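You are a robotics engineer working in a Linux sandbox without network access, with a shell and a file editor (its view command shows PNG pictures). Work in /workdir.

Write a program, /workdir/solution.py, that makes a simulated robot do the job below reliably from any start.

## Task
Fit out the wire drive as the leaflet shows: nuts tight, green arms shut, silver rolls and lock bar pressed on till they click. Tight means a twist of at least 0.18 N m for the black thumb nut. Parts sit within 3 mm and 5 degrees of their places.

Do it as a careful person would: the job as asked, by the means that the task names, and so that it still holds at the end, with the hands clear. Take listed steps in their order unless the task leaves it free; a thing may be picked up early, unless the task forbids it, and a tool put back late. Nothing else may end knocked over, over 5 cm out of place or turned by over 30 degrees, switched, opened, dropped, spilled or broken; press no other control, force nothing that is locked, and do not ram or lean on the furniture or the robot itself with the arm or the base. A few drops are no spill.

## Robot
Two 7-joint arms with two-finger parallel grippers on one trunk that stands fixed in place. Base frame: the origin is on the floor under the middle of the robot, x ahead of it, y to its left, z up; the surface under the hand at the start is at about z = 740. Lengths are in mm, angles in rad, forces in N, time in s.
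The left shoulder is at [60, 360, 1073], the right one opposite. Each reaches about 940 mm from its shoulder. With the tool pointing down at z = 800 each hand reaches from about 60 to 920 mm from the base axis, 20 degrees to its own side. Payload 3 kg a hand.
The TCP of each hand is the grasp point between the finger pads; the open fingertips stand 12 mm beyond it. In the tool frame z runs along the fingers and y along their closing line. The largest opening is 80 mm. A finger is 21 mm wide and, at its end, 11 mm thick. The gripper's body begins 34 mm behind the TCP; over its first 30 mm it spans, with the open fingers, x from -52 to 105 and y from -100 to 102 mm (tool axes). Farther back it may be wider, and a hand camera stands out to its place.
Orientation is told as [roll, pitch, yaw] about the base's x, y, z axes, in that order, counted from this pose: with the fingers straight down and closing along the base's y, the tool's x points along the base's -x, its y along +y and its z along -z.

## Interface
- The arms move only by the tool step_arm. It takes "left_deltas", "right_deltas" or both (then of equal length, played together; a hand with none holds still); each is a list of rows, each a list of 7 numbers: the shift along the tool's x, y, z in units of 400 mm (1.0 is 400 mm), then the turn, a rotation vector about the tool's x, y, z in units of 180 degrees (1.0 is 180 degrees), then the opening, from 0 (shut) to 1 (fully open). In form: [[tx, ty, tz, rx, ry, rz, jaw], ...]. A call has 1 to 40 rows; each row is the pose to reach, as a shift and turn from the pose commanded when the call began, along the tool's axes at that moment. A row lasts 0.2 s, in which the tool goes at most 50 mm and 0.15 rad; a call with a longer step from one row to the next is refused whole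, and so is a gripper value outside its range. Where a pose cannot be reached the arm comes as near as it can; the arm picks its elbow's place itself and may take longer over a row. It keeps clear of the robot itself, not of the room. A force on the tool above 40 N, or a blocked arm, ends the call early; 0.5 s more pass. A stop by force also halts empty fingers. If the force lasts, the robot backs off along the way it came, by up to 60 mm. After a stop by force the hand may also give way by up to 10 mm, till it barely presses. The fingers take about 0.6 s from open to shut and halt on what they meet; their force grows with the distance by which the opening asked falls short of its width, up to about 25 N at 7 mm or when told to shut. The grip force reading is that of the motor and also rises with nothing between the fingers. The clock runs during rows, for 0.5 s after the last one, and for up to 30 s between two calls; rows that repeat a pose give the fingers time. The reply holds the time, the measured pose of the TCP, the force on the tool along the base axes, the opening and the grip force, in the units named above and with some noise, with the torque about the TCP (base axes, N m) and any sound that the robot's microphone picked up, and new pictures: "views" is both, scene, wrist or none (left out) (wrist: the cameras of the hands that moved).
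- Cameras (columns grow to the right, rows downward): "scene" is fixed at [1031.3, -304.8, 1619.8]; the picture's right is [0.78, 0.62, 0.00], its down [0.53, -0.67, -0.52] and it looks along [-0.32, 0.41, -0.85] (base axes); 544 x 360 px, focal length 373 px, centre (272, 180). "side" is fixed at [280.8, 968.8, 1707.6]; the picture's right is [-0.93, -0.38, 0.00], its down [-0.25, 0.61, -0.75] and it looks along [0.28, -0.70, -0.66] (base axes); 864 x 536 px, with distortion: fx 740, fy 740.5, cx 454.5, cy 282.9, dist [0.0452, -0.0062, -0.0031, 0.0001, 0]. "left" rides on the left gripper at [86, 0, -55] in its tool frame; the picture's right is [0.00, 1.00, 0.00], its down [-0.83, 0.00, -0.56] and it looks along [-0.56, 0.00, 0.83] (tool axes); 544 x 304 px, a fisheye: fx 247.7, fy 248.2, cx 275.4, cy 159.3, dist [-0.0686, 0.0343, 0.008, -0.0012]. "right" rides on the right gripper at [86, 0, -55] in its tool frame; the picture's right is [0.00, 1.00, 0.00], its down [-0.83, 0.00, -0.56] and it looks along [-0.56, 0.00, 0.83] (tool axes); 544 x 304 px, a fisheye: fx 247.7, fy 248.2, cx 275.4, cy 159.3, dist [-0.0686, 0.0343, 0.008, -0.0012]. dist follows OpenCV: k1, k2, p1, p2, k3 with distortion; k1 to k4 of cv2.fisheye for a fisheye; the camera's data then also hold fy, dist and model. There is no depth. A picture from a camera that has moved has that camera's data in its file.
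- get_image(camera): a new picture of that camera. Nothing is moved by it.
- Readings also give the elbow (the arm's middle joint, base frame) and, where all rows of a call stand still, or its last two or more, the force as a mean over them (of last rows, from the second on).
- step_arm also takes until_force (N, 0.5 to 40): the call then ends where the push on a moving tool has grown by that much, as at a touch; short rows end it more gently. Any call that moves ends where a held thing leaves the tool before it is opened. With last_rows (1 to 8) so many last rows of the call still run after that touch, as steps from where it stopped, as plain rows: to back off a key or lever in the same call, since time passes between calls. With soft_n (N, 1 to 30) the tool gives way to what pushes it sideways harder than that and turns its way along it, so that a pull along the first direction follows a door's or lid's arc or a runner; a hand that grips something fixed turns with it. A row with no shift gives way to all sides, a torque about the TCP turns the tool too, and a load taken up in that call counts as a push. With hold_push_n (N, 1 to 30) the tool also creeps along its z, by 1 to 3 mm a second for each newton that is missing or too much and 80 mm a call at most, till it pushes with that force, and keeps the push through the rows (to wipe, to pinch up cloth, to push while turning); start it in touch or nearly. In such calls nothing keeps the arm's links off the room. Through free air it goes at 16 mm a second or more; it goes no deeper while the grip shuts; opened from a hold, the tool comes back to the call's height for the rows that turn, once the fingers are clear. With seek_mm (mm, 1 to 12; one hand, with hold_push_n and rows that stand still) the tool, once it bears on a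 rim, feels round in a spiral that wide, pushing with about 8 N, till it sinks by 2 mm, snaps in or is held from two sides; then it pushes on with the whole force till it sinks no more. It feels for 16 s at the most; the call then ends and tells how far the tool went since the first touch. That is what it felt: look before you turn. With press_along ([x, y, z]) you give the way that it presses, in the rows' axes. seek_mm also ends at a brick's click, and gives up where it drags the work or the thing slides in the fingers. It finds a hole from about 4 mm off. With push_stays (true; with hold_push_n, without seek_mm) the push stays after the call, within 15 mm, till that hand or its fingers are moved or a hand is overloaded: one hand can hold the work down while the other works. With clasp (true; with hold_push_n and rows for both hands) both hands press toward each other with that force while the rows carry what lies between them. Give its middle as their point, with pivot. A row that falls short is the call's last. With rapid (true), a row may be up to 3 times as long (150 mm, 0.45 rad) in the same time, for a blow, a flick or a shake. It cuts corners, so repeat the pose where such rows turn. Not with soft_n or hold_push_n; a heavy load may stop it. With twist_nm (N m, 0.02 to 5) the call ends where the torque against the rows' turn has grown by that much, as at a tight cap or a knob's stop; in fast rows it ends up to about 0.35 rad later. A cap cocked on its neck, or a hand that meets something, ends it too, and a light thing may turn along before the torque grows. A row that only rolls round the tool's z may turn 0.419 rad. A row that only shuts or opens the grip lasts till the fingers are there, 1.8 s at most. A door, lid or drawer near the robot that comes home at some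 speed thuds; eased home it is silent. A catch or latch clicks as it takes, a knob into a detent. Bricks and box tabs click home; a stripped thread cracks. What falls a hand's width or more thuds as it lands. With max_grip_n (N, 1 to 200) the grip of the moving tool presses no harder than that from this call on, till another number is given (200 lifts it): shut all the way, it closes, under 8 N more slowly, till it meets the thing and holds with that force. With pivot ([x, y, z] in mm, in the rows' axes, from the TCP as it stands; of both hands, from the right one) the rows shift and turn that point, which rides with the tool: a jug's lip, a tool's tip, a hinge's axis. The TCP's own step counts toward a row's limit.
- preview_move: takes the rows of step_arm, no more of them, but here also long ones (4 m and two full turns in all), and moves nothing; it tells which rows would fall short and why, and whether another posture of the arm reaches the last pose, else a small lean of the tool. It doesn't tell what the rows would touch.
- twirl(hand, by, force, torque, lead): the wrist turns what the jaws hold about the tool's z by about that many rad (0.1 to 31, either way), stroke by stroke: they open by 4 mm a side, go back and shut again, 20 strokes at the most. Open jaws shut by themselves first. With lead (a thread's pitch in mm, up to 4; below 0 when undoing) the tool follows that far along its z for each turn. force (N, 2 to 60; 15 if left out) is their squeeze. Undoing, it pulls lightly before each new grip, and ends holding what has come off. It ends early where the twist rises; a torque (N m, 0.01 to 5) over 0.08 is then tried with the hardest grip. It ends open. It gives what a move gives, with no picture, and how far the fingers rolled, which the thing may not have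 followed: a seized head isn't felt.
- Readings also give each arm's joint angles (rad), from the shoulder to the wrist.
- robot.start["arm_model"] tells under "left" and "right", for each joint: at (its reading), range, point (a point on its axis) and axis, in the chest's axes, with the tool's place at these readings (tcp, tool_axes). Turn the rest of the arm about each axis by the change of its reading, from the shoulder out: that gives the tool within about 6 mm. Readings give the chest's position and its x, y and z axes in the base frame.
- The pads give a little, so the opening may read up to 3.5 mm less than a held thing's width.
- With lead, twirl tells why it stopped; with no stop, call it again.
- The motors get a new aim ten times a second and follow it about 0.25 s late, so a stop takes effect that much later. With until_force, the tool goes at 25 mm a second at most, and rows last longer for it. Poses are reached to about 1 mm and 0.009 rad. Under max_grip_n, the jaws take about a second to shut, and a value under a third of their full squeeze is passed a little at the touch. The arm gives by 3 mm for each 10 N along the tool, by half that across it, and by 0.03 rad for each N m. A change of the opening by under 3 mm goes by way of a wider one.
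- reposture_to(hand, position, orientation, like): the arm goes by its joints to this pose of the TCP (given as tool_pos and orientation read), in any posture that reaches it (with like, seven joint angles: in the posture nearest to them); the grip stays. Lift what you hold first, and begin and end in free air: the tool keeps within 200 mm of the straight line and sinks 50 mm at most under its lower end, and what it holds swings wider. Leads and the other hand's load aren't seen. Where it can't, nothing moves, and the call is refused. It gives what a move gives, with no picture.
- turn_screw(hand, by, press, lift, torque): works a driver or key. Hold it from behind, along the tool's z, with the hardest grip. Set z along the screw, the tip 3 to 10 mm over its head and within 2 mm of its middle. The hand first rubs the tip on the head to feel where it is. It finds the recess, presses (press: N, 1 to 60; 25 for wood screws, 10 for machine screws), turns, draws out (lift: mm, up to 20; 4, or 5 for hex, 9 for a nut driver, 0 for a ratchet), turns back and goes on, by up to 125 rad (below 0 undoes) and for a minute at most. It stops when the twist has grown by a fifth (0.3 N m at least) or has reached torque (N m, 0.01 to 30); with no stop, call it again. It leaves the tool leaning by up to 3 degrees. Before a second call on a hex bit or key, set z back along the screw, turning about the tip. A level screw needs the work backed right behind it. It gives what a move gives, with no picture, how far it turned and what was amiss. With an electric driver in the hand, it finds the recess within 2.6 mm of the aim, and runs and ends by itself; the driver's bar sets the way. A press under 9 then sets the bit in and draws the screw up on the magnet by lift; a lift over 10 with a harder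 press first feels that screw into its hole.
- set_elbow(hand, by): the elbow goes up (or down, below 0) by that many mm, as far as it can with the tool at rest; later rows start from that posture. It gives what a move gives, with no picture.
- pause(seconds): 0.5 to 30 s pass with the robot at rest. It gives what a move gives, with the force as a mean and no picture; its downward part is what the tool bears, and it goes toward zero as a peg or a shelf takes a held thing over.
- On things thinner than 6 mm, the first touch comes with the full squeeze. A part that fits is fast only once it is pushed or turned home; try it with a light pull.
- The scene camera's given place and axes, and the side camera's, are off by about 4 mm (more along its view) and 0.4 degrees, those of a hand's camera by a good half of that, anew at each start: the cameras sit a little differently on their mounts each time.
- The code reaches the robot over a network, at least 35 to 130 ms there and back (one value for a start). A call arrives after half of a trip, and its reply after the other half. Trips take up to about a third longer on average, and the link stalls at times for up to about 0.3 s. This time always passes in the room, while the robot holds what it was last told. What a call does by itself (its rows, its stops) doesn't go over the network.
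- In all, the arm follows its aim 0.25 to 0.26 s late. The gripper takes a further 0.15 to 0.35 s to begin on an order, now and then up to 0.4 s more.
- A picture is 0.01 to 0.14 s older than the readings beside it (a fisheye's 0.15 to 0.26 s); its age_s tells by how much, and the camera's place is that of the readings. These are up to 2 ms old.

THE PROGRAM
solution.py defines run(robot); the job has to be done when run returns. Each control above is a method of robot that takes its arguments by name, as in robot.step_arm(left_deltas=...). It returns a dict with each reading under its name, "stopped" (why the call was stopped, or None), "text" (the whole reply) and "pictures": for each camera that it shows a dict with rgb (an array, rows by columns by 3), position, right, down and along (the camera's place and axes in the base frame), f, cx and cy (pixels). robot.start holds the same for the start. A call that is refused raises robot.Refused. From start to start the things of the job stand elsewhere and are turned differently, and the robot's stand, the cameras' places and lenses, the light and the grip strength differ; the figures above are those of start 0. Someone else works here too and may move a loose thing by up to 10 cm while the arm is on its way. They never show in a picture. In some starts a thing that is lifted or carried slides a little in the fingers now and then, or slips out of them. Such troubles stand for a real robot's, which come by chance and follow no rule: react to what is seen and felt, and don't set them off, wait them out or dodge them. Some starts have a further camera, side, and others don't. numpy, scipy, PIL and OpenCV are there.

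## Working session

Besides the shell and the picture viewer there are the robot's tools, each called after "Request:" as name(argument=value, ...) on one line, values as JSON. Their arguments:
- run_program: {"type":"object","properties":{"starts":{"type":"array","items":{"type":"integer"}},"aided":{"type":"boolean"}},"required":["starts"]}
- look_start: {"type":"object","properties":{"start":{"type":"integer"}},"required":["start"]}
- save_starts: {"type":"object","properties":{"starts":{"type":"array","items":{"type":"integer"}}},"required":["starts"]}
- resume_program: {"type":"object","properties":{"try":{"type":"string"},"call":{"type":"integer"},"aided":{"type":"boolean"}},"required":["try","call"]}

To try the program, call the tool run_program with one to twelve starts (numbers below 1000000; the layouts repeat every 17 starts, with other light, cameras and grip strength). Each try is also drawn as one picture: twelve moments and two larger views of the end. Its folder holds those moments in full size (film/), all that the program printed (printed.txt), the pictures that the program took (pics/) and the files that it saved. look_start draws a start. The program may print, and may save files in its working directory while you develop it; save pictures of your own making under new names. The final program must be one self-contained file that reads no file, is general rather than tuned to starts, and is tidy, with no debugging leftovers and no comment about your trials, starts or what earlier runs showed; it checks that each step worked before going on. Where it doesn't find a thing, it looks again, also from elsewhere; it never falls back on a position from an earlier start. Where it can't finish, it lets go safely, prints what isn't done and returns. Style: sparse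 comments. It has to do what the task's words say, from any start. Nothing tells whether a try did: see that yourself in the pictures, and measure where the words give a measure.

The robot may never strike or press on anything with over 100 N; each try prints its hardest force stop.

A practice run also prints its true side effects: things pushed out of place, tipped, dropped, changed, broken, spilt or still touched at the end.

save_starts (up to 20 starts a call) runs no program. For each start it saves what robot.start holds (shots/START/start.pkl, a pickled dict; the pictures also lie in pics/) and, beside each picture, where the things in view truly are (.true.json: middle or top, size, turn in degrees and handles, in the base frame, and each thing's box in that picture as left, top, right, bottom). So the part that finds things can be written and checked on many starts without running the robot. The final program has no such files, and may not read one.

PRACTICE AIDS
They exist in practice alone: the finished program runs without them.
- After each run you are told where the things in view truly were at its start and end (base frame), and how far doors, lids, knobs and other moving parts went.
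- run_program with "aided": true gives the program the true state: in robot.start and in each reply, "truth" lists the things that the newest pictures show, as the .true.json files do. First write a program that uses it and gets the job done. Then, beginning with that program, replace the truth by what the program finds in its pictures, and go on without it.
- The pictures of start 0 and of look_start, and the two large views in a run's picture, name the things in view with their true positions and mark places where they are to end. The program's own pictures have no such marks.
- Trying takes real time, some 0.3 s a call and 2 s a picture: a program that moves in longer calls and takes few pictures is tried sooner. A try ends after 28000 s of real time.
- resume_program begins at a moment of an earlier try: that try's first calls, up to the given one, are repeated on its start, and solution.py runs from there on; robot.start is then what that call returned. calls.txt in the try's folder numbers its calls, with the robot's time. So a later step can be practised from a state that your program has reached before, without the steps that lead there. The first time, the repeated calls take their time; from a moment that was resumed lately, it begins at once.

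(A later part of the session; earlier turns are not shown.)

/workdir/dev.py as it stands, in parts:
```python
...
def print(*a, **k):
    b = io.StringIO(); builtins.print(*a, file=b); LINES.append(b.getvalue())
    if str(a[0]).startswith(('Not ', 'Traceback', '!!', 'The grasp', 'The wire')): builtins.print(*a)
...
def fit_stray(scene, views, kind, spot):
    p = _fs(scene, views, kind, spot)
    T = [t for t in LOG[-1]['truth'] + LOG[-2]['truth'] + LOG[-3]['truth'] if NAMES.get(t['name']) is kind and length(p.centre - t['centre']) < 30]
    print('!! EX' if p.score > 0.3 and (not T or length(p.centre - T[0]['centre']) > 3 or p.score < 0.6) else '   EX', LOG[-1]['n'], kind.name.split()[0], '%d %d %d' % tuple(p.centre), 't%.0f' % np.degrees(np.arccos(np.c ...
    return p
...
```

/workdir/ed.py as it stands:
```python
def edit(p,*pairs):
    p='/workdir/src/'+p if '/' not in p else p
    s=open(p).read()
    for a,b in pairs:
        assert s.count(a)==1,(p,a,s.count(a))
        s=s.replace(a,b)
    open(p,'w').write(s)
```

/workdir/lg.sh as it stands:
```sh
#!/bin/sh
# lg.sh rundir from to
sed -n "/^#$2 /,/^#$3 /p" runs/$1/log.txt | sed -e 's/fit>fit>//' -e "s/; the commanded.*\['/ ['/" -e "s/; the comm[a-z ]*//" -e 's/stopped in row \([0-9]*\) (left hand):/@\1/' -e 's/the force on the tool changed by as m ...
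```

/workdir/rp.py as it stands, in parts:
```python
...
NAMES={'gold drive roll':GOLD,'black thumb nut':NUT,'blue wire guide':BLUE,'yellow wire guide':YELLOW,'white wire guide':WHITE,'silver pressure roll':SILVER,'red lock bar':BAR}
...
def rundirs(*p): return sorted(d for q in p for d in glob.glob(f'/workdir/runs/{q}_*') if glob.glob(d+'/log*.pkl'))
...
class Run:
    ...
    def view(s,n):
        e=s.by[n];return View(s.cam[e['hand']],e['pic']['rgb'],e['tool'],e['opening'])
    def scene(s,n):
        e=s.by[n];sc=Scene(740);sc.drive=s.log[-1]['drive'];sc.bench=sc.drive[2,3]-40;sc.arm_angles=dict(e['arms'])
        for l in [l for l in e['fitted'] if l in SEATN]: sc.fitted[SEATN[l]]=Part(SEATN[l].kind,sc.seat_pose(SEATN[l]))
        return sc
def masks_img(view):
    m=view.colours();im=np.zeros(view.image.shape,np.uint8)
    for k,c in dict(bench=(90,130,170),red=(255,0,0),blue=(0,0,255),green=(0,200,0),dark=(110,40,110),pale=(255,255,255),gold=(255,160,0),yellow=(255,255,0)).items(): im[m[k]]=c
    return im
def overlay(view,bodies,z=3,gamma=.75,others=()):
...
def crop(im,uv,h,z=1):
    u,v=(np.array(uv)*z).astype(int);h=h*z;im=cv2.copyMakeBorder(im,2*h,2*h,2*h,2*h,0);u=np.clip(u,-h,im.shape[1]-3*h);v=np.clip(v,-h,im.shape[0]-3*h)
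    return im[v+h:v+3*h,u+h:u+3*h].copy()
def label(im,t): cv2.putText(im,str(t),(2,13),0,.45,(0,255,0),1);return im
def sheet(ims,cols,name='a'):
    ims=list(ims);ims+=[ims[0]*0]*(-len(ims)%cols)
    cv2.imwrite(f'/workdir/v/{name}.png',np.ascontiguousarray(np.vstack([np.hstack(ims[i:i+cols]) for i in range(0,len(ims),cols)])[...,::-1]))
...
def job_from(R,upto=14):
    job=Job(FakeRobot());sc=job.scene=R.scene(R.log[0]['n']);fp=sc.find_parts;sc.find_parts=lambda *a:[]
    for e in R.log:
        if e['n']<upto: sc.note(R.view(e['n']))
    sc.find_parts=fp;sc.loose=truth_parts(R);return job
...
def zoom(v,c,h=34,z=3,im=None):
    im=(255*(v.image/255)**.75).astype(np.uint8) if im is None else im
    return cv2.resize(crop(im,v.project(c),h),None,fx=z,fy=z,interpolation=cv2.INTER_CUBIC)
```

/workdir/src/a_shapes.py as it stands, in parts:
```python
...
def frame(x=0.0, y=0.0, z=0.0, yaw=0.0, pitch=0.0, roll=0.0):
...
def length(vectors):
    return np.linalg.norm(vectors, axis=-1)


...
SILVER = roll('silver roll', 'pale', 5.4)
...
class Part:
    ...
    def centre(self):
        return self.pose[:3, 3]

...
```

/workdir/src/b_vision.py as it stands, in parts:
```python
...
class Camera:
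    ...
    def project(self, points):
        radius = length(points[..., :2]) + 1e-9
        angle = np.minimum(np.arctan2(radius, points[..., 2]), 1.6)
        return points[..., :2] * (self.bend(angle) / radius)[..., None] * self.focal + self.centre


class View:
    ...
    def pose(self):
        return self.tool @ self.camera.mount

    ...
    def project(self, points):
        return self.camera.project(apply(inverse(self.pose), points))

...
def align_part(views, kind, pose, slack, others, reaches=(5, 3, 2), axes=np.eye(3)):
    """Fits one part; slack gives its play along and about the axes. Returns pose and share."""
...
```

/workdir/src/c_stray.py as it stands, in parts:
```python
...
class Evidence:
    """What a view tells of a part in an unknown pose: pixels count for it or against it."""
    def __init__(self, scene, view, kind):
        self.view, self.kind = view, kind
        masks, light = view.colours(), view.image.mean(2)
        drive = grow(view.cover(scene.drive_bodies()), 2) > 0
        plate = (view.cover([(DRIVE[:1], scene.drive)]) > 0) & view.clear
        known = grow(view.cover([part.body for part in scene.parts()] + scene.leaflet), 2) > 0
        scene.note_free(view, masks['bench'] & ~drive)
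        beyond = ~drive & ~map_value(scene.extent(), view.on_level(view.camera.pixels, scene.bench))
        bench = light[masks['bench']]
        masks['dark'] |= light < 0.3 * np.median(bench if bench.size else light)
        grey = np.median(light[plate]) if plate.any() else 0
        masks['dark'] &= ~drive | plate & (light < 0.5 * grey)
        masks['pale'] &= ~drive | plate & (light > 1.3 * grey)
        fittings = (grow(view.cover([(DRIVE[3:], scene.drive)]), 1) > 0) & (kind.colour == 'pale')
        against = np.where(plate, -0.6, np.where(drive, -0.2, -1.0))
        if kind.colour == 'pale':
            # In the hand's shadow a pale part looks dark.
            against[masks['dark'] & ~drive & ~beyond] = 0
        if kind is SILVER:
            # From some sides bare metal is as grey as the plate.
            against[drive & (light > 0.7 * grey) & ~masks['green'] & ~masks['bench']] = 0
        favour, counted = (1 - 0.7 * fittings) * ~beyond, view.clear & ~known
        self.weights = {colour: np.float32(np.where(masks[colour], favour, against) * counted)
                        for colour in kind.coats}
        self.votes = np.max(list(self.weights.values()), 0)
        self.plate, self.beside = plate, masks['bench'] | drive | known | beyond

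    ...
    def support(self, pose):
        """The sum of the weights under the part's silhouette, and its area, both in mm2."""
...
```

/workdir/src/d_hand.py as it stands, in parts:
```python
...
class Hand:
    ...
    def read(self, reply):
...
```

```bash
cd /workdir; ./lg.sh 045_start408 240 275 210 | head -70
```

```text
#240 1024 l insert>go  p[760.4, 25.2, 848.4] o[0.0, -0.002, -1.559] j21.4 F[0.3, -1.0, -0.9] E1166  
!! INJECT 240 lock bar [760.5  24.4 848.3  -1.6   0.    0. ]
#241 1026 l insert>set_jaw>stay  p[760.3, 24.9, 848.4] o[0.0, -0.002, -1.561] j29.5 F[0.1, -0.2, -0.3] E1166  
The lock bar slipped out of the fingers
#242 1028 l find_fallen>rise>move  p[760.2, 25.3, 901.4] o[0.0, -0.002, -1.561] j29.5 F[0.3, -0.3, 0.3] E1189  
#243 1028 r find_fallen>rise>move  p[428.5, -519.1, 1001.8] o[-0.005, 0.0, 0.002] j31.3 F[1.2, -0.3, -0.3] E1397  
#244 1033 l find_fallen>hunt>look_from>go>park  p[430.3, 521.0, 1001.8] o[0.002, 0.002, 0.002] j80.2 F[-0.1, -0.6, 0.6] E1399  
#245 1037 r find_fallen>hunt>look_from>go {views: wrist} p[638.7, -136.1, 901.4] o[-0.004, 0.0, -0.002] j79.9 F[0.3, 0.1, 0.4] E1324  
#246 1041 r find_fallen>hunt>examine>look_from>go>park  p[429.7, -519.2, 1000.7] o[-0.004, 0.0, 0.0] j79.9 F[0.7, 0.1, 0.4] E1398  
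#247 1045 l find_fallen>hunt>examine>look_from>go {views: wrist} p[766.2, 55.5, 920.2] o[0.002, 0.002, 0.0] j80.2 F[0.1, -0.3, -0.5] E1207  
#248 1048 l find_fallen>hunt>examine>look_from>go {views: wrist} p[767.2, 55.1, 920.1] o[0.003, 0.002, -1.103] j80.2 F[0.6, -0.4, 0.1] E1203  
#249 1051 l find_fallen>hunt>examine>look_from>go {views: wrist} p[766.9, 55.5, 920.0] o[-0.002, 0.002, -2.203] j80.2 F[-0.7, -0.2, -0.2] E1198  
#250 1054 l find_fallen>hunt>examine>look_from>go {views: wrist} p[767.4, 55.4, 920.3] o[-0.002, 0.0, 2.983] j80.2 F[-0.6, -1.0, -0.4] E1191  
#251 1059 l find_fallen>hunt>examine>look_from>go  p[767.2, 55.5, 920.0] o[0.0, -0.004, -0.457] j80.2 F[-0.1, -0.1, 0.0] E1206  
#252 1063 l find_fallen>hunt>examine>look_from>go {views: wrist} p[766.7, 55.7, 920.8] o[-0.001, 0.002, 1.203] j80.2 F[0.5, 0.4, -0.5] E1210  
   EX 252 lock 758 30 803 t28 s0.84 e2 t29
#253 1080 l shut_arms>look_from>go  p[750.9, 50.3, 892.0] o[-0.001, 0.002, -1.527] j80.2 F[0.9, 0.0, 0.7] E1209  
#254 1082 l shut_arms>look_from>go {views: wrist} p[750.9, 50.3, 891.5] o[-0.001, 0.002, -1.568] j80.2 F[-0.6, -0.3, 0.0] E1205  
   DRIVE [760.61, 50.17, 780.81] -0.0021 {1: -0.3, -1: 12.5} share 0.79 mount [88.08, -2.29, -62.92]
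#255 1086 l shut_arms>push_arm>go  p[814.1, 8.7, 834.6] o[-0.005, -0.178, -0.492] j0.0 F[-0.1, 0.2, 0.6] E1105  
#256 1088 l shut_arms>push_arm>move {until_force: 6} p[814.2, 8.9, 811.5] o[-0.005, -0.178, -0.492] j0.0 F[0.9, 0.5, 0.7] E1086  
#257 1091 l shut_arms>push_arm {until_force: 6} p[796.6, 21.8, 810.5] o[0.002, -0.065, -0.251] j0.0 F[0.3, -0.5, 0.5] E1094 @13 touch
#258 1092 l shut_arms>push_arm>move  p[799.5, 20.1, 810.4] o[0.002, -0.063, -0.243] j0.0 F[0.4, 0.1, 0.2] E1079  
#259 1095 l shut_arms>push_arm>rise>move  p[800.2, 20.3, 850.8] o[0.002, -0.065, -0.243] j0.0 F[0.8, 0.4, 0.2] E1105  
#260 1099 l shut_arms>look_from>go {views: wrist} p[751.0, 50.0, 891.6] o[-0.005, -0.002, -1.569] j79.9 F[0.3, 0.2, -0.2] E1210  
   DRIVE [760.61, 50.17, 780.81] -0.0021 {1: -0.3, -1: 12.8} share 0.79 mount [88.08, -2.29, -62.92]
#261 1104 l shut_arms>push_arm>go  p[814.5, 8.9, 835.0] o[-0.002, -0.176, -0.496] j0.0 F[0.6, 0.1, 0.4] E1103  
#262 1106 l shut_arms>push_arm>move {until_force: 6} p[814.4, 9.1, 810.5] o[-0.002, -0.175, -0.487] j0.0 F[0.3, -0.1, 1.6] E1086  
#263 1109 l shut_arms>push_arm {until_force: 6} p[796.5, 21.3, 809.8] o[0.0, -0.065, -0.249] j0.0 F[0.8, -0.1, 0.7] E1093 @13 touch
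#264 1110 l shut_arms>push_arm>move  p[800.1, 20.3, 810.6] o[0.0, -0.063, -0.241] j0.0 F[0.2, -0.7, -0.1] E1077  
#265 1113 l shut_arms>push_arm>rise>move  p[800.4, 20.1, 851.3] o[0.0, -0.065, -0.241] j0.0 F[0.2, 0.2, 0.0] E1105  
#266 1116 l shut_arms>look_from>go {views: wrist} p[751.3, 49.6, 891.5] o[-0.005, -0.002, -1.566] j79.4 F[0.5, 0.7, -0.1] E1208  
   DRIVE [760.61, 50.17, 780.81] -0.0021 {1: -0.4, -1: 12.5} share 0.77 mount [88.08, -2.29, -62.92]
#267 1121 l shut_arms>push_arm>go  p[813.8, 9.2, 835.3] o[-0.002, -0.173, -0.489] j0.1 F[0.5, 1.0, -0.2] E1105  
#268 1123 l shut_arms>push_arm>move {until_force: 6} p[814.0, 9.1, 811.8] o[-0.002, -0.173, -0.489] j0.1 F[-0.4, -0.3, 0.2] E1088  
#269 1127 l shut_arms>push_arm {until_force: 6} p[796.7, 21.2, 810.8] o[-0.005, -0.061, -0.248] j0.1 F[0.9, 1.0, 0.7] E1093 @13 touch
#270 1128 l shut_arms>push_arm>move  p[800.0, 20.6, 810.9] o[-0.002, -0.056, -0.243] j0.1 F[0.0, -0.2, 0.4] E1071  
#271 1130 l shut_arms>push_arm>rise>move  p[800.6, 19.5, 851.0] o[-0.002, -0.056, -0.241] j0.1 F[-1.0, -0.5, -0.4] E1099  
#272 1134 l shut_arms>look_from>go {views: wrist} p[750.7, 49.4, 890.7] o[0.0, 0.004, -1.567] j80.2 F[0.2, 0.7, 0.0] E1212  
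   DRIVE [760.61, 50.17, 780.81] -0.0021 {1: -0.3, -1: 12.3} share 0.76 mount [88.08, -2.29, -62.92]
#273 1139 l shut_arms>push_arm>go  p[813.5, 9.8, 835.3] o[0.002, -0.159, -0.482] j0.1 F[0.1, 0.3, -0.6] E1098  
#274 1141 l shut_arms>push_arm>move {until_force: 6} p[813.8, 9.3, 811.0] o[0.002, -0.159, -0.482] j0.1 F[0.0, 0.9, -0.6] E1075  
#275 1144 l shut_arms>push_arm {until_force: 6} p[796.6, 22.0, 810.0] o[0.002, -0.061, -0.251] j0.1 F[0.6, 0.3, 0.4] E1091 @13 touch
```

```bash
cd /workdir; ./lg.sh 045_start406 227 276 190 | grep -v '>search\|   SAW' | head -70
```

```text
#227 1049 l find_fallen>hunt>examine>look_from>go {views: wrist} p[733.3, 26.7, 877.3] o[-0.004, 0.0, 1.199] j80.0 F[-0.1, -0.1, -0.7] E1211  
!! EX 227 silver 719 21 811 t63 s0.48 e0 t63
#228 1063 l find_fallen>hunt>look_from>go {views: wrist} p[718.1, 19.6, 899.6] o[0.002, 0.003, -1.101] j80.0 F[0.2, 0.2, 0.9] E1234  
#229 1067 l find_fallen>hunt>look_from>go {views: wrist} p[630.5, 300.2, 940.7] o[-0.002, -0.003, 0.002] j80.0 F[-0.7, 0.2, 1.0] E1358  
#230 1069 l find_fallen>hunt>look_from>go {views: wrist} p[770.2, 299.9, 939.6] o[-0.002, 0.004, 0.0] j80.0 F[-0.2, -0.5, -1.3] E1273  
#231 1073 l find_fallen>hunt>look_from>go>park  p[431.2, 521.1, 1000.2] o[-0.002, 0.002, 0.0] j80.0 F[0.1, 0.2, 0.3] E1395  
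#232 1076 r find_fallen>hunt>look_from>go {views: wrist} p[630.1, -150.3, 939.8] o[-0.002, -0.002, 0.0] j80.0 F[0.6, -0.1, -0.8] E1332  
#233 1079 r find_fallen>hunt>look_from>go {views: wrist} p[758.8, -149.4, 939.8] o[0.0, -0.002, 0.0] j80.0 F[-0.4, -0.1, -0.5] E1243  
#234 1081 r find_fallen>hunt>look_from>go {views: wrist} p[759.9, -320.0, 938.8] o[0.0, -0.002, 0.0] j80.0 F[0.5, 0.9, -0.9] E1267  
#235 1084 r find_fallen>hunt>look_from>go {views: wrist} p[629.5, -319.2, 939.3] o[0.0, 0.001, 0.0] j80.0 F[-0.6, -0.1, -0.4] E1351  
#236 1086 r find_fallen>hunt>look_from>go>park  p[431.2, -519.5, 999.2] o[0.0, 0.001, 0.0] j80.0 F[0.7, -0.6, 0.0] E1364  
#237 1090 l find_fallen>hunt>look_from>go {views: wrist} p[528.8, 80.4, 938.3] o[-0.002, 0.004, 0.0] j80.0 F[0.9, -0.5, -0.6] E1370  
#238 1094 l find_fallen>hunt>look_from>go {views: wrist} p[631.6, 470.0, 939.6] o[0.005, -0.004, -0.002] j80.0 F[-0.1, 0.2, 0.0] E1354  
#239 1096 l find_fallen>hunt>look_from>go {views: wrist} p[771.0, 470.3, 940.2] o[0.004, -0.002, -0.002] j80.0 F[0.3, 0.3, 0.1] E1270  
#240 1101 l find_fallen>hunt>look_from>go {views: wrist} p[639.6, 310.5, 930.4] o[0.004, 0.004, -1.573] j80.0 F[0.0, -0.2, 0.5] E1353  
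#241 1103 l find_fallen>hunt>look_from>go {views: wrist} p[781.2, 310.7, 929.2] o[-0.003, 0.003, -1.574] j80.0 F[-0.5, -0.5, -0.4] E1263  
#242 1107 l find_fallen>hunt>look_from>go>park  p[429.6, 519.2, 999.6] o[-0.005, -0.004, 0.0] j80.0 F[0.9, -0.6, 0.5] E1400  
#243 1112 r find_fallen>hunt>look_from>go {views: wrist} p[640.6, -208.8, 929.0] o[0.005, 0.002, 1.564] j80.0 F[0.3, -0.1, -0.7] E1329  
#244 1114 r find_fallen>hunt>look_from>go {views: wrist} p[780.5, -210.9, 929.8] o[0.004, 0.002, 1.572] j80.0 F[0.3, 0.1, -0.6] E1229  
#245 1118 r find_fallen>hunt>look_from>go>park  p[429.8, -521.1, 999.2] o[-0.002, -0.002, -0.002] j80.0 F[0.5, -0.3, 0.3] E1362  
#246 1122 l find_fallen>hunt>look_from>go {views: wrist} p[778.2, 109.5, 909.2] o[-0.002, 0.004, -1.196] j80.0 F[-0.4, 0.5, -0.4] E1216  
#247 1127 l find_fallen>hunt>look_from>go {views: wrist} p[780.8, 110.6, 909.2] o[-0.004, 0.003, 1.196] j80.0 F[-0.3, -0.6, 0.8] E1212  
#248 1133 l find_fallen>hunt>look_from>go  p[674.1, 67.5, 916.6] o[-0.002, 0.002, -1.628] j80.0 F[0.3, 0.2, 0.3] E1294  
#249 1136 l find_fallen>hunt>look_from>go {views: wrist} p[631.2, 50.4, 919.7] o[0.003, 0.0, -2.8] j80.0 F[0.4, 1.1, -0.1] E1308  
#250 1139 l find_fallen>hunt>look_from>go {views: wrist} p[630.1, 300.4, 920.3] o[0.003, 0.0, -2.8] j80.0 F[-0.2, -0.3, -0.1] E1349  
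#251 1143 l shut_arms>look_from>go {views: wrist} p[749.5, 49.9, 888.8] o[-0.004, 0.002, -1.571] j80.0 F[-0.7, 0.5, -0.2] E1214  
   DRIVE [760.17, 50.03, 779.53] -0.0011 {1: -0.0, -1: 2.0} share 0.82 mount [84.37, -0.4, -51.28]
#252 1150 l shut_arms>push_arm>go  p[755.6, 23.1, 826.6] o[0.002, 0.002, 0.375] j0.2 F[-0.3, 0.5, 0.3] E1162  
#253 1152 l shut_arms>push_arm>move {until_force: 6} p[756.0, 22.8, 802.5] o[0.002, 0.002, 0.375] j0.2 F[-0.2, -0.2, 0.7] E1145  
#254 1154 l shut_arms>push_arm {until_force: 6} p[749.3, 20.5, 802.6] o[0.0, -0.005, 0.445] j0.2 F[1.7, -0.2, 0.6] E1155 @10 touch
#255 1155 l shut_arms>push_arm>move  p[751.5, 21.7, 802.6] o[0.0, -0.003, 0.454] j0.2 F[-0.1, 0.0, 0.2] E1155  
#256 1158 l shut_arms>push_arm>rise>move  p[751.4, 21.8, 842.5] o[0.0, -0.005, 0.454] j0.2 F[0.4, -0.1, 0.8] E1176  
#257 1162 l shut_arms>look_from>go {views: wrist} p[750.4, 49.2, 888.7] o[-0.003, 0.0, -1.564] j79.7 F[0.1, 0.4, -0.4] E1211  
   DRIVE [760.17, 50.03, 779.53] -0.0011 {1: 0.2, -1: -0.1} share 0.85 mount [84.37, -0.4, -51.28]
#258 1176 l fetch>confirm>examine>look_from>go {views: wrist} p[719.8, 20.5, 876.8] o[-0.003, 0.0, 0.003] j79.7 F[0.0, 0.4, 0.0] E1228  
#259 1179 l fetch>confirm>examine>look_from>go {views: wrist} p[719.2, 20.8, 877.0] o[0.002, 0.002, -1.092] j79.7 F[-0.7, -0.2, 0.4] E1226  
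#260 1182 l fetch>confirm>examine>look_from>go {views: wrist} p[719.7, 20.6, 876.9] o[-0.002, -0.003, -2.197] j79.7 F[0.0, 0.3, 0.1] E1218  
#261 1185 l fetch>confirm>examine>look_from>go {views: wrist} p[719.8, 20.9, 877.2] o[0.002, -0.007, 2.981] j79.7 F[-0.3, 1.0, 0.6] E1212  
#262 1190 l fetch>confirm>examine>look_from>go  p[720.0, 20.9, 876.9] o[-0.003, -0.002, -0.452] j79.7 F[0.6, -0.2, 0.3] E1227  
#263 1194 l fetch>confirm>examine>look_from>go {views: wrist} p[719.2, 20.6, 876.5] o[-0.003, 0.003, 1.199] j79.7 F[-0.1, -0.4, -0.4] E1228  
!! EX 263 silver 717 21 812 t67 s0.47 e1 t68
#264 1213 l fetch>pick>go  p[717.6, 21.4, 855.3] o[0.0, -0.002, -1.185] j41.4 F[-0.3, 0.8, 0.6] E1218  
#265 1214 l fetch>pick>move {until_force: 6} p[718.0, 21.4, 834.6] o[0.0, -0.002, -1.183] j41.4 F[0.7, 0.5, -0.4] E1211  
#266 1216 l fetch>pick>set_jaw>stay {views: wrist} p[718.7, 21.7, 834.9] o[0.004, -0.002, -1.185] j11.6 F[2.6, -0.1, 0.1] E1211  
#267 1218 l fetch>pick>rise>move {until_force: 12} p[718.0, 21.1, 850.4] o[0.0, -0.002, -1.183] j11.6 F[-0.2, 0.0, -1.7] E1215  
#268 1249 l fetch>set_down>set_down>go>travel>rise>move  p[718.2, 21.5, 860.1] o[0.0, -0.002, -1.183] j11.6 F[0.7, 0.6, -1.1] E1219  
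#269 1250 l fetch>set_down>set_down>go>travel>lift_elbow {by: 250} p[718.3, 21.5, 860.1] o[0.0, -0.002, -1.183] j11.6 F[-0.3, 0.5, -1.2] E1219  [left hand out of reach, approached as far as 
#270 1255 l fetch>set_down>set_down>go  p[702.1, 314.1, 848.0] o[0.003, -0.651, 3.093] j11.6 F[0.7, -0.3, -0.9] E1146  
#271 1256 l fetch>set_down>set_down>go  p[700.8, 315.0, 822.0] o[0.003, -0.653, 3.093] j11.6 F[0.3, -0.2, -1.3] E1134  
#272 1258 l fetch>set_down>set_down>go>travel>lift_elbow {by: 250} p[700.7, 314.8, 822.5] o[-0.005, -0.655, 3.098] j11.6 F[0.4, 0.8, -0.2] E1140  [left hand out of reach, approached as far a
#273 1259 l fetch>set_down>set_down>go  p[700.0, 315.2, 790.3] o[0.003, -0.648, 3.092] j11.6 F[0.6, 0.7, -0.8] E1125  
#274 1261 l fetch>set_down>set_down>move {until_force: 3} p[700.2, 314.9, 778.8] o[0.003, -0.648, 3.092] j11.6 F[0.1, 0.3, 0.1] E1113 @9 touch
#275 1262 l fetch>set_down>set_down>release>set_jaw>stay  p[699.8, 314.8, 778.8] o[0.003, -0.648, 3.092] j21.5 F[-0.4, 0.4, -0.3] E1116  
#276 1265 l fetch>set_down>set_down>release>rise>move {views: wrist} p[699.7, 315.7, 818.7] o[0.003, -0.648, 3.092] j21.5 F[-0.5, -0.6, -0.1] E1138  
```

```bash
cd /workdir; export OMP_NUM_THREADS=1 OPENBLAS_NUM_THREADS=1; ls runs/045_start408 runs/045_start408/film | head -40; cat > t40.py <<'E'
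from rp import *
ims=[]
for r,n in (('045_start408',254),('045_start406',251),('045_start406',None),('045_start404',None),('045_start405',None),('045_start407',315)):
    R=Run(r)
    if n is None:
        c=[e['n'] for e in R.log if e['hand']=='left' and np.hypot(e['tool'][0,3]-750,e['tool'][1,3]-50)<60]
        n=c[-1]
    v=R.view(n);print(r,n,R.by[n]['where'],v.tool[:3,3])
    for t in R.by[n]['truth']:
        if any(k in t['name'] for k in ('arm','yellow','silver','white wire','lock')): print('   ',t['name'],t['centre'],t.get('yaw'),t.get('tilt'))
    ims.append(label((255*(v.image/255)**.75).astype(np.uint8).copy(),f'{r} {n}'))
sheet(ims,2)
E
python3 t40.py
```

```text
runs/045_start408:
calls.txt
film
film.png
log.txt
log0.pkl
log1.pkl
pics
printed.txt
solution.py

runs/045_start408/film:
00_0s.png
01_27s.png
02_76s.png
03_96s.png
04_125s.png
05_161s.png
06_348s.png
07_532s.png
08_673s.png
09_786s.png
10_995s.png
11_1222s.png
045_start408 254 fit>fit>shut_arms>look_from>go>travel>move [750.9  50.3 891.5]
    yellow wire guide [715.0, 50.0, 797.0] -90.0 0
    white wire guide [715.0, -28.0, 797.0] -90.0 0
    silver pressure roll [735.0, 86.0, 792.0] -100.0 0
    silver pressure roll [736.0, 14.0, 792.0] -36.0 180
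    red lock bar [759.0, 31.0, 802.0] -83.0 29
    left pressure arm [759.0, 100.0, 787.0] None None
    right pressure arm [759.0, 0.0, 787.0] None None
045_start406 251 fit>fit>shut_arms>look_from>go>travel>move [749.5  49.9 888.8]
    yellow wire guide [715.0, 52.0, 799.0] -90.0 10
    white wire guide [715.0, -28.0, 797.0] -90.0 0
    silver pressure roll [720.0, 21.0, 812.0] -36.0 63
    silver pressure roll [693.0, -275.0, 746.0] -71.0 0
    red lock bar [767.0, -148.0, 748.0] -102.0 0
    left pressure arm [759.0, 100.0, 787.0] None None
    right pressure arm [760.0, 0.0, 787.0] None None
045_start406 396 fit>fit>release>rise>move [779.3  50.3 853.2]
    yellow wire guide [715.0, 53.0, 800.0] -90.0 16
    white wire guide [715.0, -28.0, 797.0] -90.0 0
    silver pressure roll [736.0, 86.0, 792.0] -77.0 0
    silver pressure roll [736.0, 14.0, 792.0] -19.0 0
    red lock bar [779.0, 50.0, 812.0] -90.0 0
    left pressure arm [759.0, 100.0, 787.0] None None
    right pressure arm [759.0, 0.0, 787.0] None None
045_start404 407 fit>fit>fetch>hunt>examine>look_from>go>travel>move [778.3  85.1 894.5]
    yellow wire guide [715.0, 50.0, 797.0] -90.0 0
    white wire guide [715.0, -28.0, 797.0] -90.0 0
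    silver pressure roll [735.0, 86.0, 792.0] -44.0 0
    silver pressure roll [763.0, 52.0, 800.0] -72.0 90
    red lock bar [782.0, -169.0, 748.0] -123.0 0
    left pressure arm [759.0, 100.0, 787.0] None None
    right pressure arm [759.0, 0.0, 787.0] None None
045_start405 172 fit>fit>fetch>confirm>examine>look_from>go>travel>move [739.8   9.3 855.1]
    yellow wire guide [847.0, 204.0, 757.0] -62.0 0
    white wire guide [741.0, 9.0, 786.0] -144.0 90
    silver pressure roll [608.0, -69.0, 746.0] -103.0 0
    silver pressure roll [727.0, -188.0, 746.0] -85.0 0
    red lock bar [793.0, -132.0, 748.0] -106.0 0
    right pressure arm [789.0, -12.0, 787.0] None None
    left pressure arm [789.0, 112.0, 787.0] None None
045_start407 315 fit>fit>find_fallen>hunt>examine>look_from>go>travel>move [ 781.9 -397.5  817.6]
    yellow wire guide [715.0, 50.0, 797.0] -90.0 0
    white wire guide [715.0, -28.0, 797.0] -90.0 0
    silver pressure roll [761.0, -382.0, 760.0] -76.0 90
    silver pressure roll [736.0, 86.0, 792.0] 30.0 0
    red lock bar [831.0, -168.0, 748.0] -71.0 0
    right pressure arm [759.0, 0.0, 787.0] None None
```

View /workdir/v/a.png

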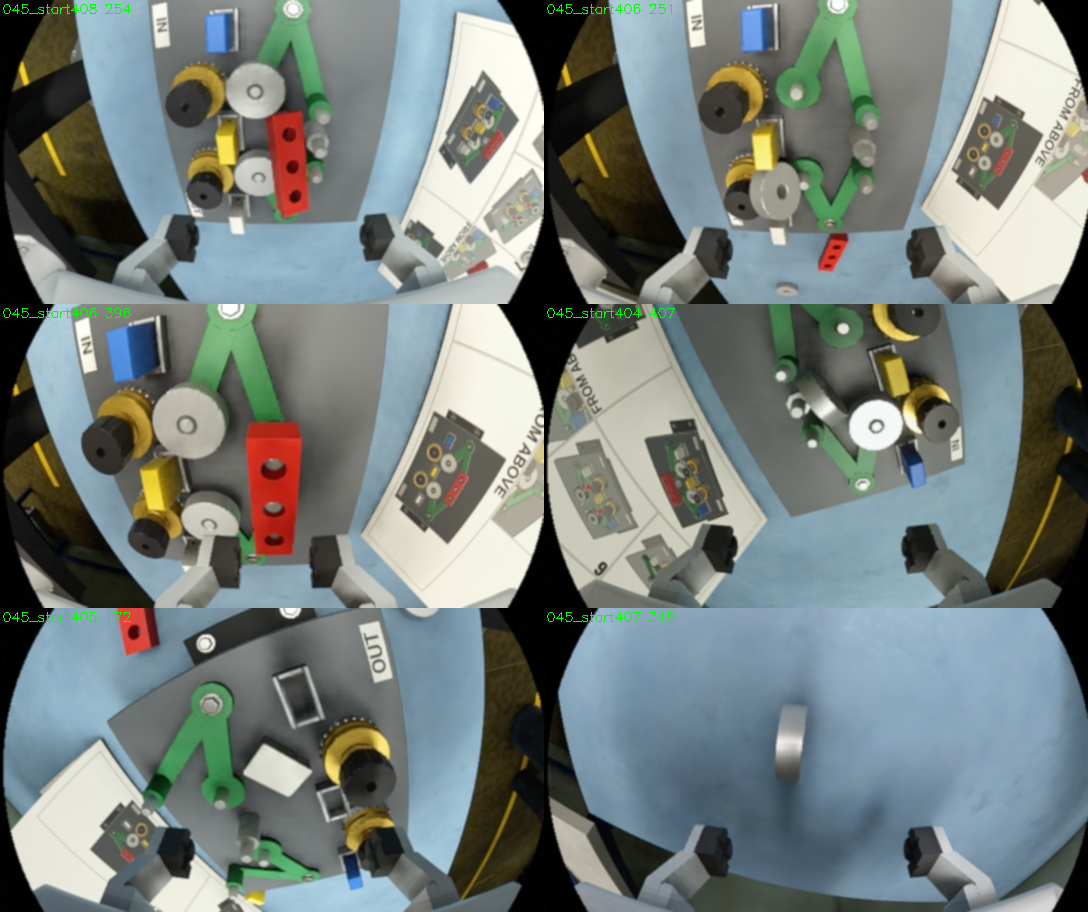

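```bash
cd /workdir; export OMP_NUM_THREADS=1 OPENBLAS_NUM_THREADS=1; ./lg.sh 045_start405 165 184 190 | grep -v '   SAW' | cut -c1-190; cat > t41.py <<'E'
from rp import *
R=Run('045_start407');job=job_from(R);sc=job.scene
s2=R.scene(315);sc.fitted=s2.fitted;sc.arm_angles=s2.arm_angles;sc.loose=[]
ns=[e['n'] for e in R.log if 308<=e['n']<=315 and 'examine' in e['where']];print(ns)
V=[R.view(n) for n in ns]
p=fit_stray(sc,V,SILVER,np.array([761,-382,750.]));print(p.score,p.centre)
ims=[]
for v in V:
    c=Evidence(sc,v,SILVER);print(c.support(p.pose),align_part([v],SILVER,p.pose,(.1,.1,.1,0,0,0),[],(2,))[1],v.camera is R.cam['right'])
    ims.append(crop(overlay(v,[p.body]),v.project(p.centre),45,3))
ims+=[zoom(v,p.centre,45,3,masks_img(v)) for v in V]
sheet(ims,len(V))
E
python3 t41.py
```

```text
#165 825 l find_fallen>hunt>examine>look_from>go  p[739.8, 9.5, 854.6] o[-0.003, -0.001, -0.454] j79.3 F[-0.4, -0.3, 0.7] E1190  
#166 828 l find_fallen>hunt>examine>look_from>go {views: wrist} p[741.4, 9.9, 855.1] o[0.0, -0.002, 1.199] j79.3 F[-0.2, 0.7, -0.1] E1186  
   EX 166 white 741 9 785 t90 s0.66 e0 t90
#167 858 l fetch>confirm>examine>look_from>go {views: wrist} p[741.6, 10.0, 855.8] o[0.003, 0.001, -0.002] j79.3 F[-0.3, -0.4, -0.2] E1188  
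#168 861 l fetch>confirm>examine>look_from>go {views: wrist} p[740.5, 9.4, 855.7] o[0.004, 0.0, -1.102] j79.3 F[-0.1, -0.6, 0.8] E1188  
#169 864 l fetch>confirm>examine>look_from>go {views: wrist} p[741.2, 9.8, 855.8] o[-0.001, -0.002, -2.201] j79.3 F[-0.9, -0.1, -0.1] E1180  
#170 867 l fetch>confirm>examine>look_from>go {views: wrist} p[740.9, 9.5, 855.3] o[0.0, 0.003, 2.983] j79.3 F[0.5, 0.4, -0.4] E1171  
#171 872 l fetch>confirm>examine>look_from>go  p[741.2, 9.7, 854.5] o[-0.004, 0.002, -0.452] j79.3 F[0.4, 0.7, 0.3] E1185  
#172 876 l fetch>confirm>examine>look_from>go {views: wrist} p[739.8, 9.3, 855.1] o[0.002, 0.001, 1.199] j79.3 F[-0.3, 0.6, 0.5] E1187  
   EX 172 white 741 9 785 t90 s0.67 e0 t90
#173 908 l fetch>pick>go>park  p[430.6, 519.7, 999.4] o[-0.002, -0.002, 0.004] j79.3 F[-0.3, 0.3, 0.0] E1394  
#174 913 r fetch>pick>go  p[744.6, 10.2, 818.2] o[-0.005, -0.096, 0.099] j48.9 F[-0.6, -0.1, 0.2] E1171  
#175 914 r fetch>pick>move {until_force: 6} p[745.3, 9.9, 797.9] o[-0.005, -0.094, 0.099] j48.9 F[0.4, 0.1, 0.8] E1157  
#176 916 r fetch>pick>set_jaw>stay {views: wrist} p[744.9, 9.7, 798.1] o[-0.005, -0.103, 0.099] j39.2 F[0.2, 0.1, 0.0] E1159  
The grasp of a white guide failed
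#177 918 r fetch>pick>set_jaw>stay  p[744.9, 9.7, 798.1] o[-0.005, -0.103, 0.099] j49.3 F[-0.5, 0.2, -0.3] E1159  
#178 921 r fetch>pick>rise>move {until_force: 12} p[745.0, 9.5, 842.9] o[-0.005, -0.101, 0.099] j49.3 F[0.3, 0.3, -0.6] E1185  
#179 955 r fetch>search>look_from>go>park  p[430.8, -521.5, 999.3] o[0.0, 0.0, 0.005] j49.3 F[-0.1, 0.9, 0.6] E1395  
#180 958 l fetch>search>look_from>go {views: wrist} p[629.2, 298.9, 939.3] o[-0.002, 0.002, -0.002] j79.3 F[-0.7, -0.7, 0.3] E1361  
#181 961 l fetch>search>look_from>go {views: wrist} p[769.9, 300.7, 940.5] o[-0.002, 0.002, -0.002] j79.3 F[0.2, 0.5, -0.1] E1275  
#182 965 l fetch>search>look_from>go>park  p[428.4, 519.8, 999.5] o[-0.002, 0.002, -0.002] j79.3 F[0.6, -0.4, 0.3] E1392  
#183 968 r fetch>search>look_from>go {views: wrist} p[630.0, -149.7, 939.2] o[0.0, 0.0, 0.005] j49.3 F[0.6, 0.3, -0.2] E1345  
#184 972 r fetch>search>look_from>go {views: wrist} p[760.0, -149.9, 939.9] o[0.0, 0.0, 0.005] j49.3 F[0.7, -0.1, 0.6] E1261  
[310, 311, 312, 313, 315]
0.35742366121257335 [ 760.89 -381.77  758.31]
[-235.52 1034.85] 0.24038461 True
[-86.81 799.96] 0.9519231 True
[-212.2   864.42] 0.9174957 True
[-599.52 1178.48] 0.9002889 True
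[351.54 570.22] 0.92594486 True
```

View /workdir/v/a.png

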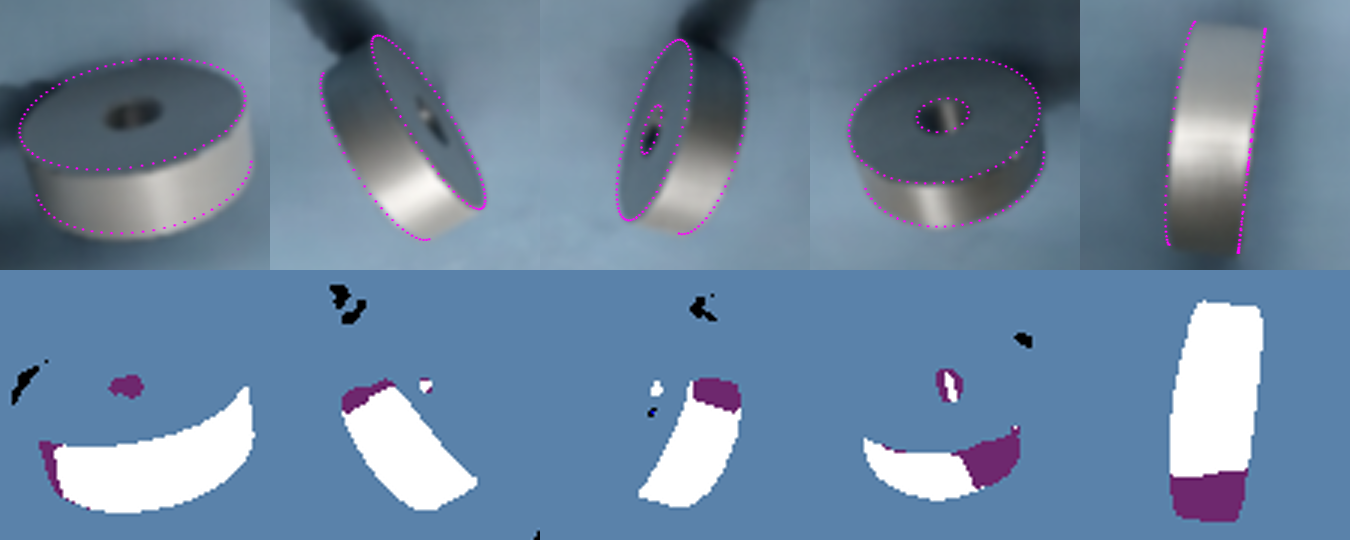

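```bash
cd /workdir; cat t36.py; echo ------; cat t17.py; nproc; cat ed.py
```

```text
from rp import *
from multiprocessing import Pool
C=[c for c in drop_cases('024') if c[1].colour=='pale']
SC={R.dir:job_from(R).scene for R in {c[0] for c in C}};LEAF={d:s.leaflet for d,s in SC.items()}
def others(R,ns,c):
    T={}
    for n in ns:
        for t in R.by[n]['truth']:
            if t['name'] in NAMES and length(c-t['centre'])>3: T[tuple(np.round(np.array(t['centre'])/3))]=t
    out=[]
    for t in T.values():
        k=NAMES[t['name']]
        if t['tilt'] in (0,180): out.append(Part(k,frame(*t['centre'],np.radians(t['yaw']))))
        else: out.append(Part(Kind('junk','x',(30,30,30),[disc(0,0,max(k.size)/2,-10,10)],0),frame(*t['centre'])))
    return out
def one(i):
    R,k,c,t,ns=C[i]
    sc=R.scene(ns[0]);sc.leaflet=LEAF[R.dir];sc.free=SC[R.dir].free.copy();sc.loose=others(R,ns,c);vs=[R.view(n) for n in ns[:4]]
    t0=time.time();
    p=fit_stray(sc,vs,k,c+[12,-9,0])
    tilt=np.degrees(np.arccos(np.clip(p.pose[2,2],-1,1)))
    sym=k in (GOLD,SILVER,BAR)
    dt=abs(tilt-t['tilt']);dt=min(dt,abs(180-tilt-t['tilt'])) if sym else dt
    bad=length(p.centre-c)>3 or dt>8
    txt=f"{i} {k.name} z{c[2]:.0f} e{np.round(p.centre-c,1)} t{tilt:.0f}/{t['tilt']} s{p.score:.2f} {time.time()-t0:.0f}s"+(' BAD' if bad else '')
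    return txt,bad,[label(crop(overlay(v,[p.body],2),v.project(c),40,2),i) for v in vs[:4]]
if __name__=='__main__':
    I=list(map(int,sys.argv[1:])) or range(len(C))
    res=Pool(2).map(one,I,1)
    for r in res:
        if 1: print(r[0])
    ims=[im for r in res if r[1] or sys.argv[1:] for im in r[2]]
    if ims: sheet(ims,8)
------
from rp import *
from multiprocessing import Pool
C=drop_cases('024')
SC={R.dir:job_from(R).scene for R in {c[0] for c in C}};LEAF={d:s.leaflet for d,s in SC.items()}
def others(R,ns,c):
    T={}
    for n in ns:
        for t in R.by[n]['truth']:
            if t['name'] in NAMES and length(c-t['centre'])>3: T[tuple(np.round(np.array(t['centre'])/3))]=t
    out=[]
    for t in T.values():
        k=NAMES[t['name']]
        if t['tilt'] in (0,180): out.append(Part(k,frame(*t['centre'],np.radians(t['yaw']))))
        else: out.append(Part(Kind('junk','x',(30,30,30),[disc(0,0,max(k.size)/2,-10,10)],0),frame(*t['centre'])))
    return out
def one(i):
    R,k,c,t,ns=C[i]
    sc=R.scene(ns[0]);sc.leaflet=LEAF[R.dir];sc.free=SC[R.dir].free.copy();sc.loose=others(R,ns,c);vs=[R.view(n) for n in ns[:4]]
    t0=time.time();
    p=fit_stray(sc,vs,k,c+[12,-9,0])
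    tilt=np.degrees(np.arccos(np.clip(p.pose[2,2],-1,1)))
    sym=k in (GOLD,SILVER,BAR)
    dt=abs(tilt-t['tilt']);dt=min(dt,abs(180-tilt-t['tilt'])) if sym else dt
    bad=length(p.centre-c)>3 or dt>8
    txt=f"{i} {k.name} z{c[2]:.0f} e{np.round(p.centre-c,1)} t{tilt:.0f}/{t['tilt']} s{p.score:.2f} {time.time()-t0:.0f}s"+(' BAD' if bad else '')
    return txt,bad,[label(crop(overlay(v,[p.body],2),v.project(c),40,2),i) for v in vs[:4]]
if __name__=='__main__':
    I=list(map(int,sys.argv[1:])) or range(len(C))
    res=Pool(2).map(one,I,1)
    for r in res:
        if r[1] or float(r[0].split(" s")[-1][:4])<0.6: print(r[0])
    ims=[im for r in res if r[1] or sys.argv[1:] for im in r[2]]
    if ims: sheet(ims,8)
2
def edit(p,*pairs):
    p='/workdir/src/'+p if '/' not in p else p
    s=open(p).read()
    for a,b in pairs:
        assert s.count(a)==1,(p,a,s.count(a))
        s=s.replace(a,b)
    open(p,'w').write(s)
```

```bash
cd /workdir; export OMP_NUM_THREADS=1 OPENBLAS_NUM_THREADS=1; cat > t42.py <<'E'
# all logged examinations of a silver roll, true or false
from rp import *
import os
from multiprocessing import Pool
def cases(d):
    txt=open(d+'/log.txt').read() if os.path.exists(d+'/log.txt') else ''
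    import re
    return [(d,int(m[1]),np.array(m.group(2,3,4),float)) for m in re.finditer(r'EX (\d+) silver (-?\d+) (-?\d+) (\d+)',txt)]
def one(a):
    d,cs=a
    try:
        R=Run(d);base=job_from(R).scene
    except Exception as e: return []
    out=[]
    for _,n,c in cs:
        es=[e for e in R.log if e['n']<=n][::-1];g=[]
        for e in es:
            if 'examine' not in e['where'] or len(g)==5 or (g and length(e['tool'][:2,3]-g[0]['tool'][:2,3])>6): break
            g.append(e)
        if len(g)<2: continue
        sc=R.scene(n);sc.leaflet=base.leaflet;sc.free=base.free.copy()
        T={tuple(np.round(np.array(t['centre'])/3)):t for e in g for t in e['truth'] if t['name'] in NAMES}
        true=[t for t in T.values() if NAMES[t['name']] is SILVER and length(t['centre']-c)<30 and not any(length(t['centre']-q.centre)<4 for q in sc.fitted.values())]
        sc.loose=[Part(NAMES[t['name']],frame(*t['centre'],np.radians(t['yaw']))) for t in T.values() if t not in true and t['tilt'] in (0,180) and t['centre'][2]<765]
        p=fit_stray(sc,[R.view(e['n']) for e in g[::-1]],SILVER,c+[5,-4,0])
        tilt=np.degrees(np.arccos(min(1,abs(p.pose[2,2]))))
        tt=true and min(true[0]['tilt'],180-true[0]['tilt'])
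        out.append((os.path.basename(d),n,round(p.score,2),p.centre.round().tolist(),round(tilt),(round(length(p.centre-true[0]['centre']),1),tt) if true else None))
    return out
if __name__=='__main__':
    A=[(d,cases(d)) for d in rundirs('03?','04?')];A=[a for a in A if a[1]]
    print(len(A),sum(len(a[1]) for a in A),flush=True)
    res=[r for rs in Pool(2).map(one,A,1) for r in rs]
    pickle.dump(res,open(sys.argv[1],'wb'))
E
time python3 t42.py /tmp/s0.pkl
```

```text
9 75
real	5m7.202s
user	9m36.368s
sys	0m11.612s
```

```bash
cd /workdir; export OMP_NUM_THREADS=1 OPENBLAS_NUM_THREADS=1; cp -r src old/src_045; python3 - <<'E'
from ed import edit
edit('c_stray.py',
("""        masks['dark'] |= light < 0.3 * np.median(bench if bench.size else light)
""","""        lit = np.median(bench if bench.size else light)
        masks['dark'] |= light < 0.3 * lit
"""),
("""            # From some sides bare metal is as grey as the plate.
            against[drive & (light > 0.7 * grey) & ~masks['green'] & ~masks['bench']] = 0
""","""            # Bare metal mirrors the plate, or darkly the bench.
            against[drive & (light > 0.7 * grey) & ~masks['green'] & ~masks['bench']] = 0
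            against[masks['bench'] & (light < 0.8 * lit)] = -0.3
"""))
E
time python3 t42.py /tmp/s1.pkl; cat > t43.py <<'E'
import pickle,sys
a,b=[pickle.load(open(f,'rb')) for f in sys.argv[1:3]]
print('false',sorted([(x[2],y[2]) for x,y in zip(a,b) if x[5] is None],key=lambda q:-q[1])[:14])
for x,y in zip(a,b):
    if x[5] is not None and (min(x[2],y[2])<0.62 or (y[5] and y[5][0]>3)): print(x[0],x[1],x[3],'|',x[2],x[4],x[5],'->',y[2],y[4],y[5])
E
python3 t43.py /tmp/s0.pkl /tmp/s1.pkl
```

```text
9 75
false [(np.float64(0.83), np.float64(0.88)), (np.float64(0.44), np.float64(0.44)), (np.float64(0.33), np.float64(0.33)), (np.float64(0.33), np.float64(0.33)), (np.float64(0.17), np.float64(0.31)), (np.float64(0.28), np.float64(0.28)), (np.float64(0.23), np.float64(0.23)), (np.float64(0.22), np.float64(0.22)), (np.float64(0.26), np.float64(0.2)), (np.float64(0.17), np.float64(0.18)), (np.float64(0.0), np.float64(0.12)), (np.float64(-0.58), np.float64(0.01)), (np.float64(0.0), np.float64(0.0)), (np.float64(0.0), np.float64(0.0))]
045_start404 270 [765.0, 50.0, 799.0] | 0.22 90 (np.float64(5.0), 90) -> 0.22 90 (np.float64(5.0), 90)
045_start404 306 [801.0, 148.0, 785.0] | 0.42 41 (np.float64(108.9), 90) -> 0.42 41 (np.float64(108.9), 90)
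045_start406 183 [719.0, 22.0, 812.0] | 0.45 64 (np.float64(0.9), 63) -> 0.45 64 (np.float64(0.9), 63)
045_start406 227 [720.0, 21.0, 812.0] | 0.49 63 (np.float64(0.5), 63) -> 0.49 63 (np.float64(0.5), 63)
045_start406 263 [718.0, 21.0, 813.0] | 0.47 67 (np.float64(0.7), 68) -> 0.49 67 (np.float64(0.7), 68)
045_start406 283 [685.0, 315.0, 759.0] | 0.57 90 (np.float64(1.1), 90) -> 0.71 90 (np.float64(1.2), 90)
045_start406 301 [686.0, 315.0, 759.0] | 0.37 90 (np.float64(1.2), 90) -> 0.55 90 (np.float64(1.1), 90)
045_start406 315 [688.0, 314.0, 759.0] | 0.57 90 (np.float64(1.1), 90) -> 0.69 90 (np.float64(1.1), 90)
045_start407 246 [691.0, 10.0, 827.0] | 0.51 1 (np.float64(1.3), 0) -> 0.51 1 (np.float64(1.3), 0)
045_start407 288 [679.0, 14.0, 814.0] | 0.16 89 (np.float64(18.9), 0) -> 0.16 89 (np.float64(18.9), 0)
045_start407 315 [761.0, -382.0, 758.0] | 0.36 90 (np.float64(1.7), 90) -> 0.52 90 (np.float64(1.7), 90)
045_start408 182 [751.0, 3.0, 800.0] | 0.56 36 (np.float64(1.9), 36) -> 0.56 36 (np.float64(1.9), 36)
045_start408 194 [750.0, 4.0, 799.0] | 0.57 41 (np.float64(1.5), 40) -> 0.57 41 (np.float64(1.5), 40)
045_start409 220 [727.0, 74.0, 813.0] | 0.57 27 (np.float64(0.8), 27) -> 0.57 27 (np.float64(0.8), 27)
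045_start409 228 [726.0, 74.0, 814.0] | 0.6 27 (np.float64(0.7), 27) -> 0.6 27 (np.float64(0.7), 27)
045_start409 250 [610.0, 227.0, 759.0] | 0.49 90 (np.float64(1.1), 90) -> 0.63 90 (np.float64(1.1), 90)
real	5m7.865s
user	9m44.101s
sys	0m11.586s
```

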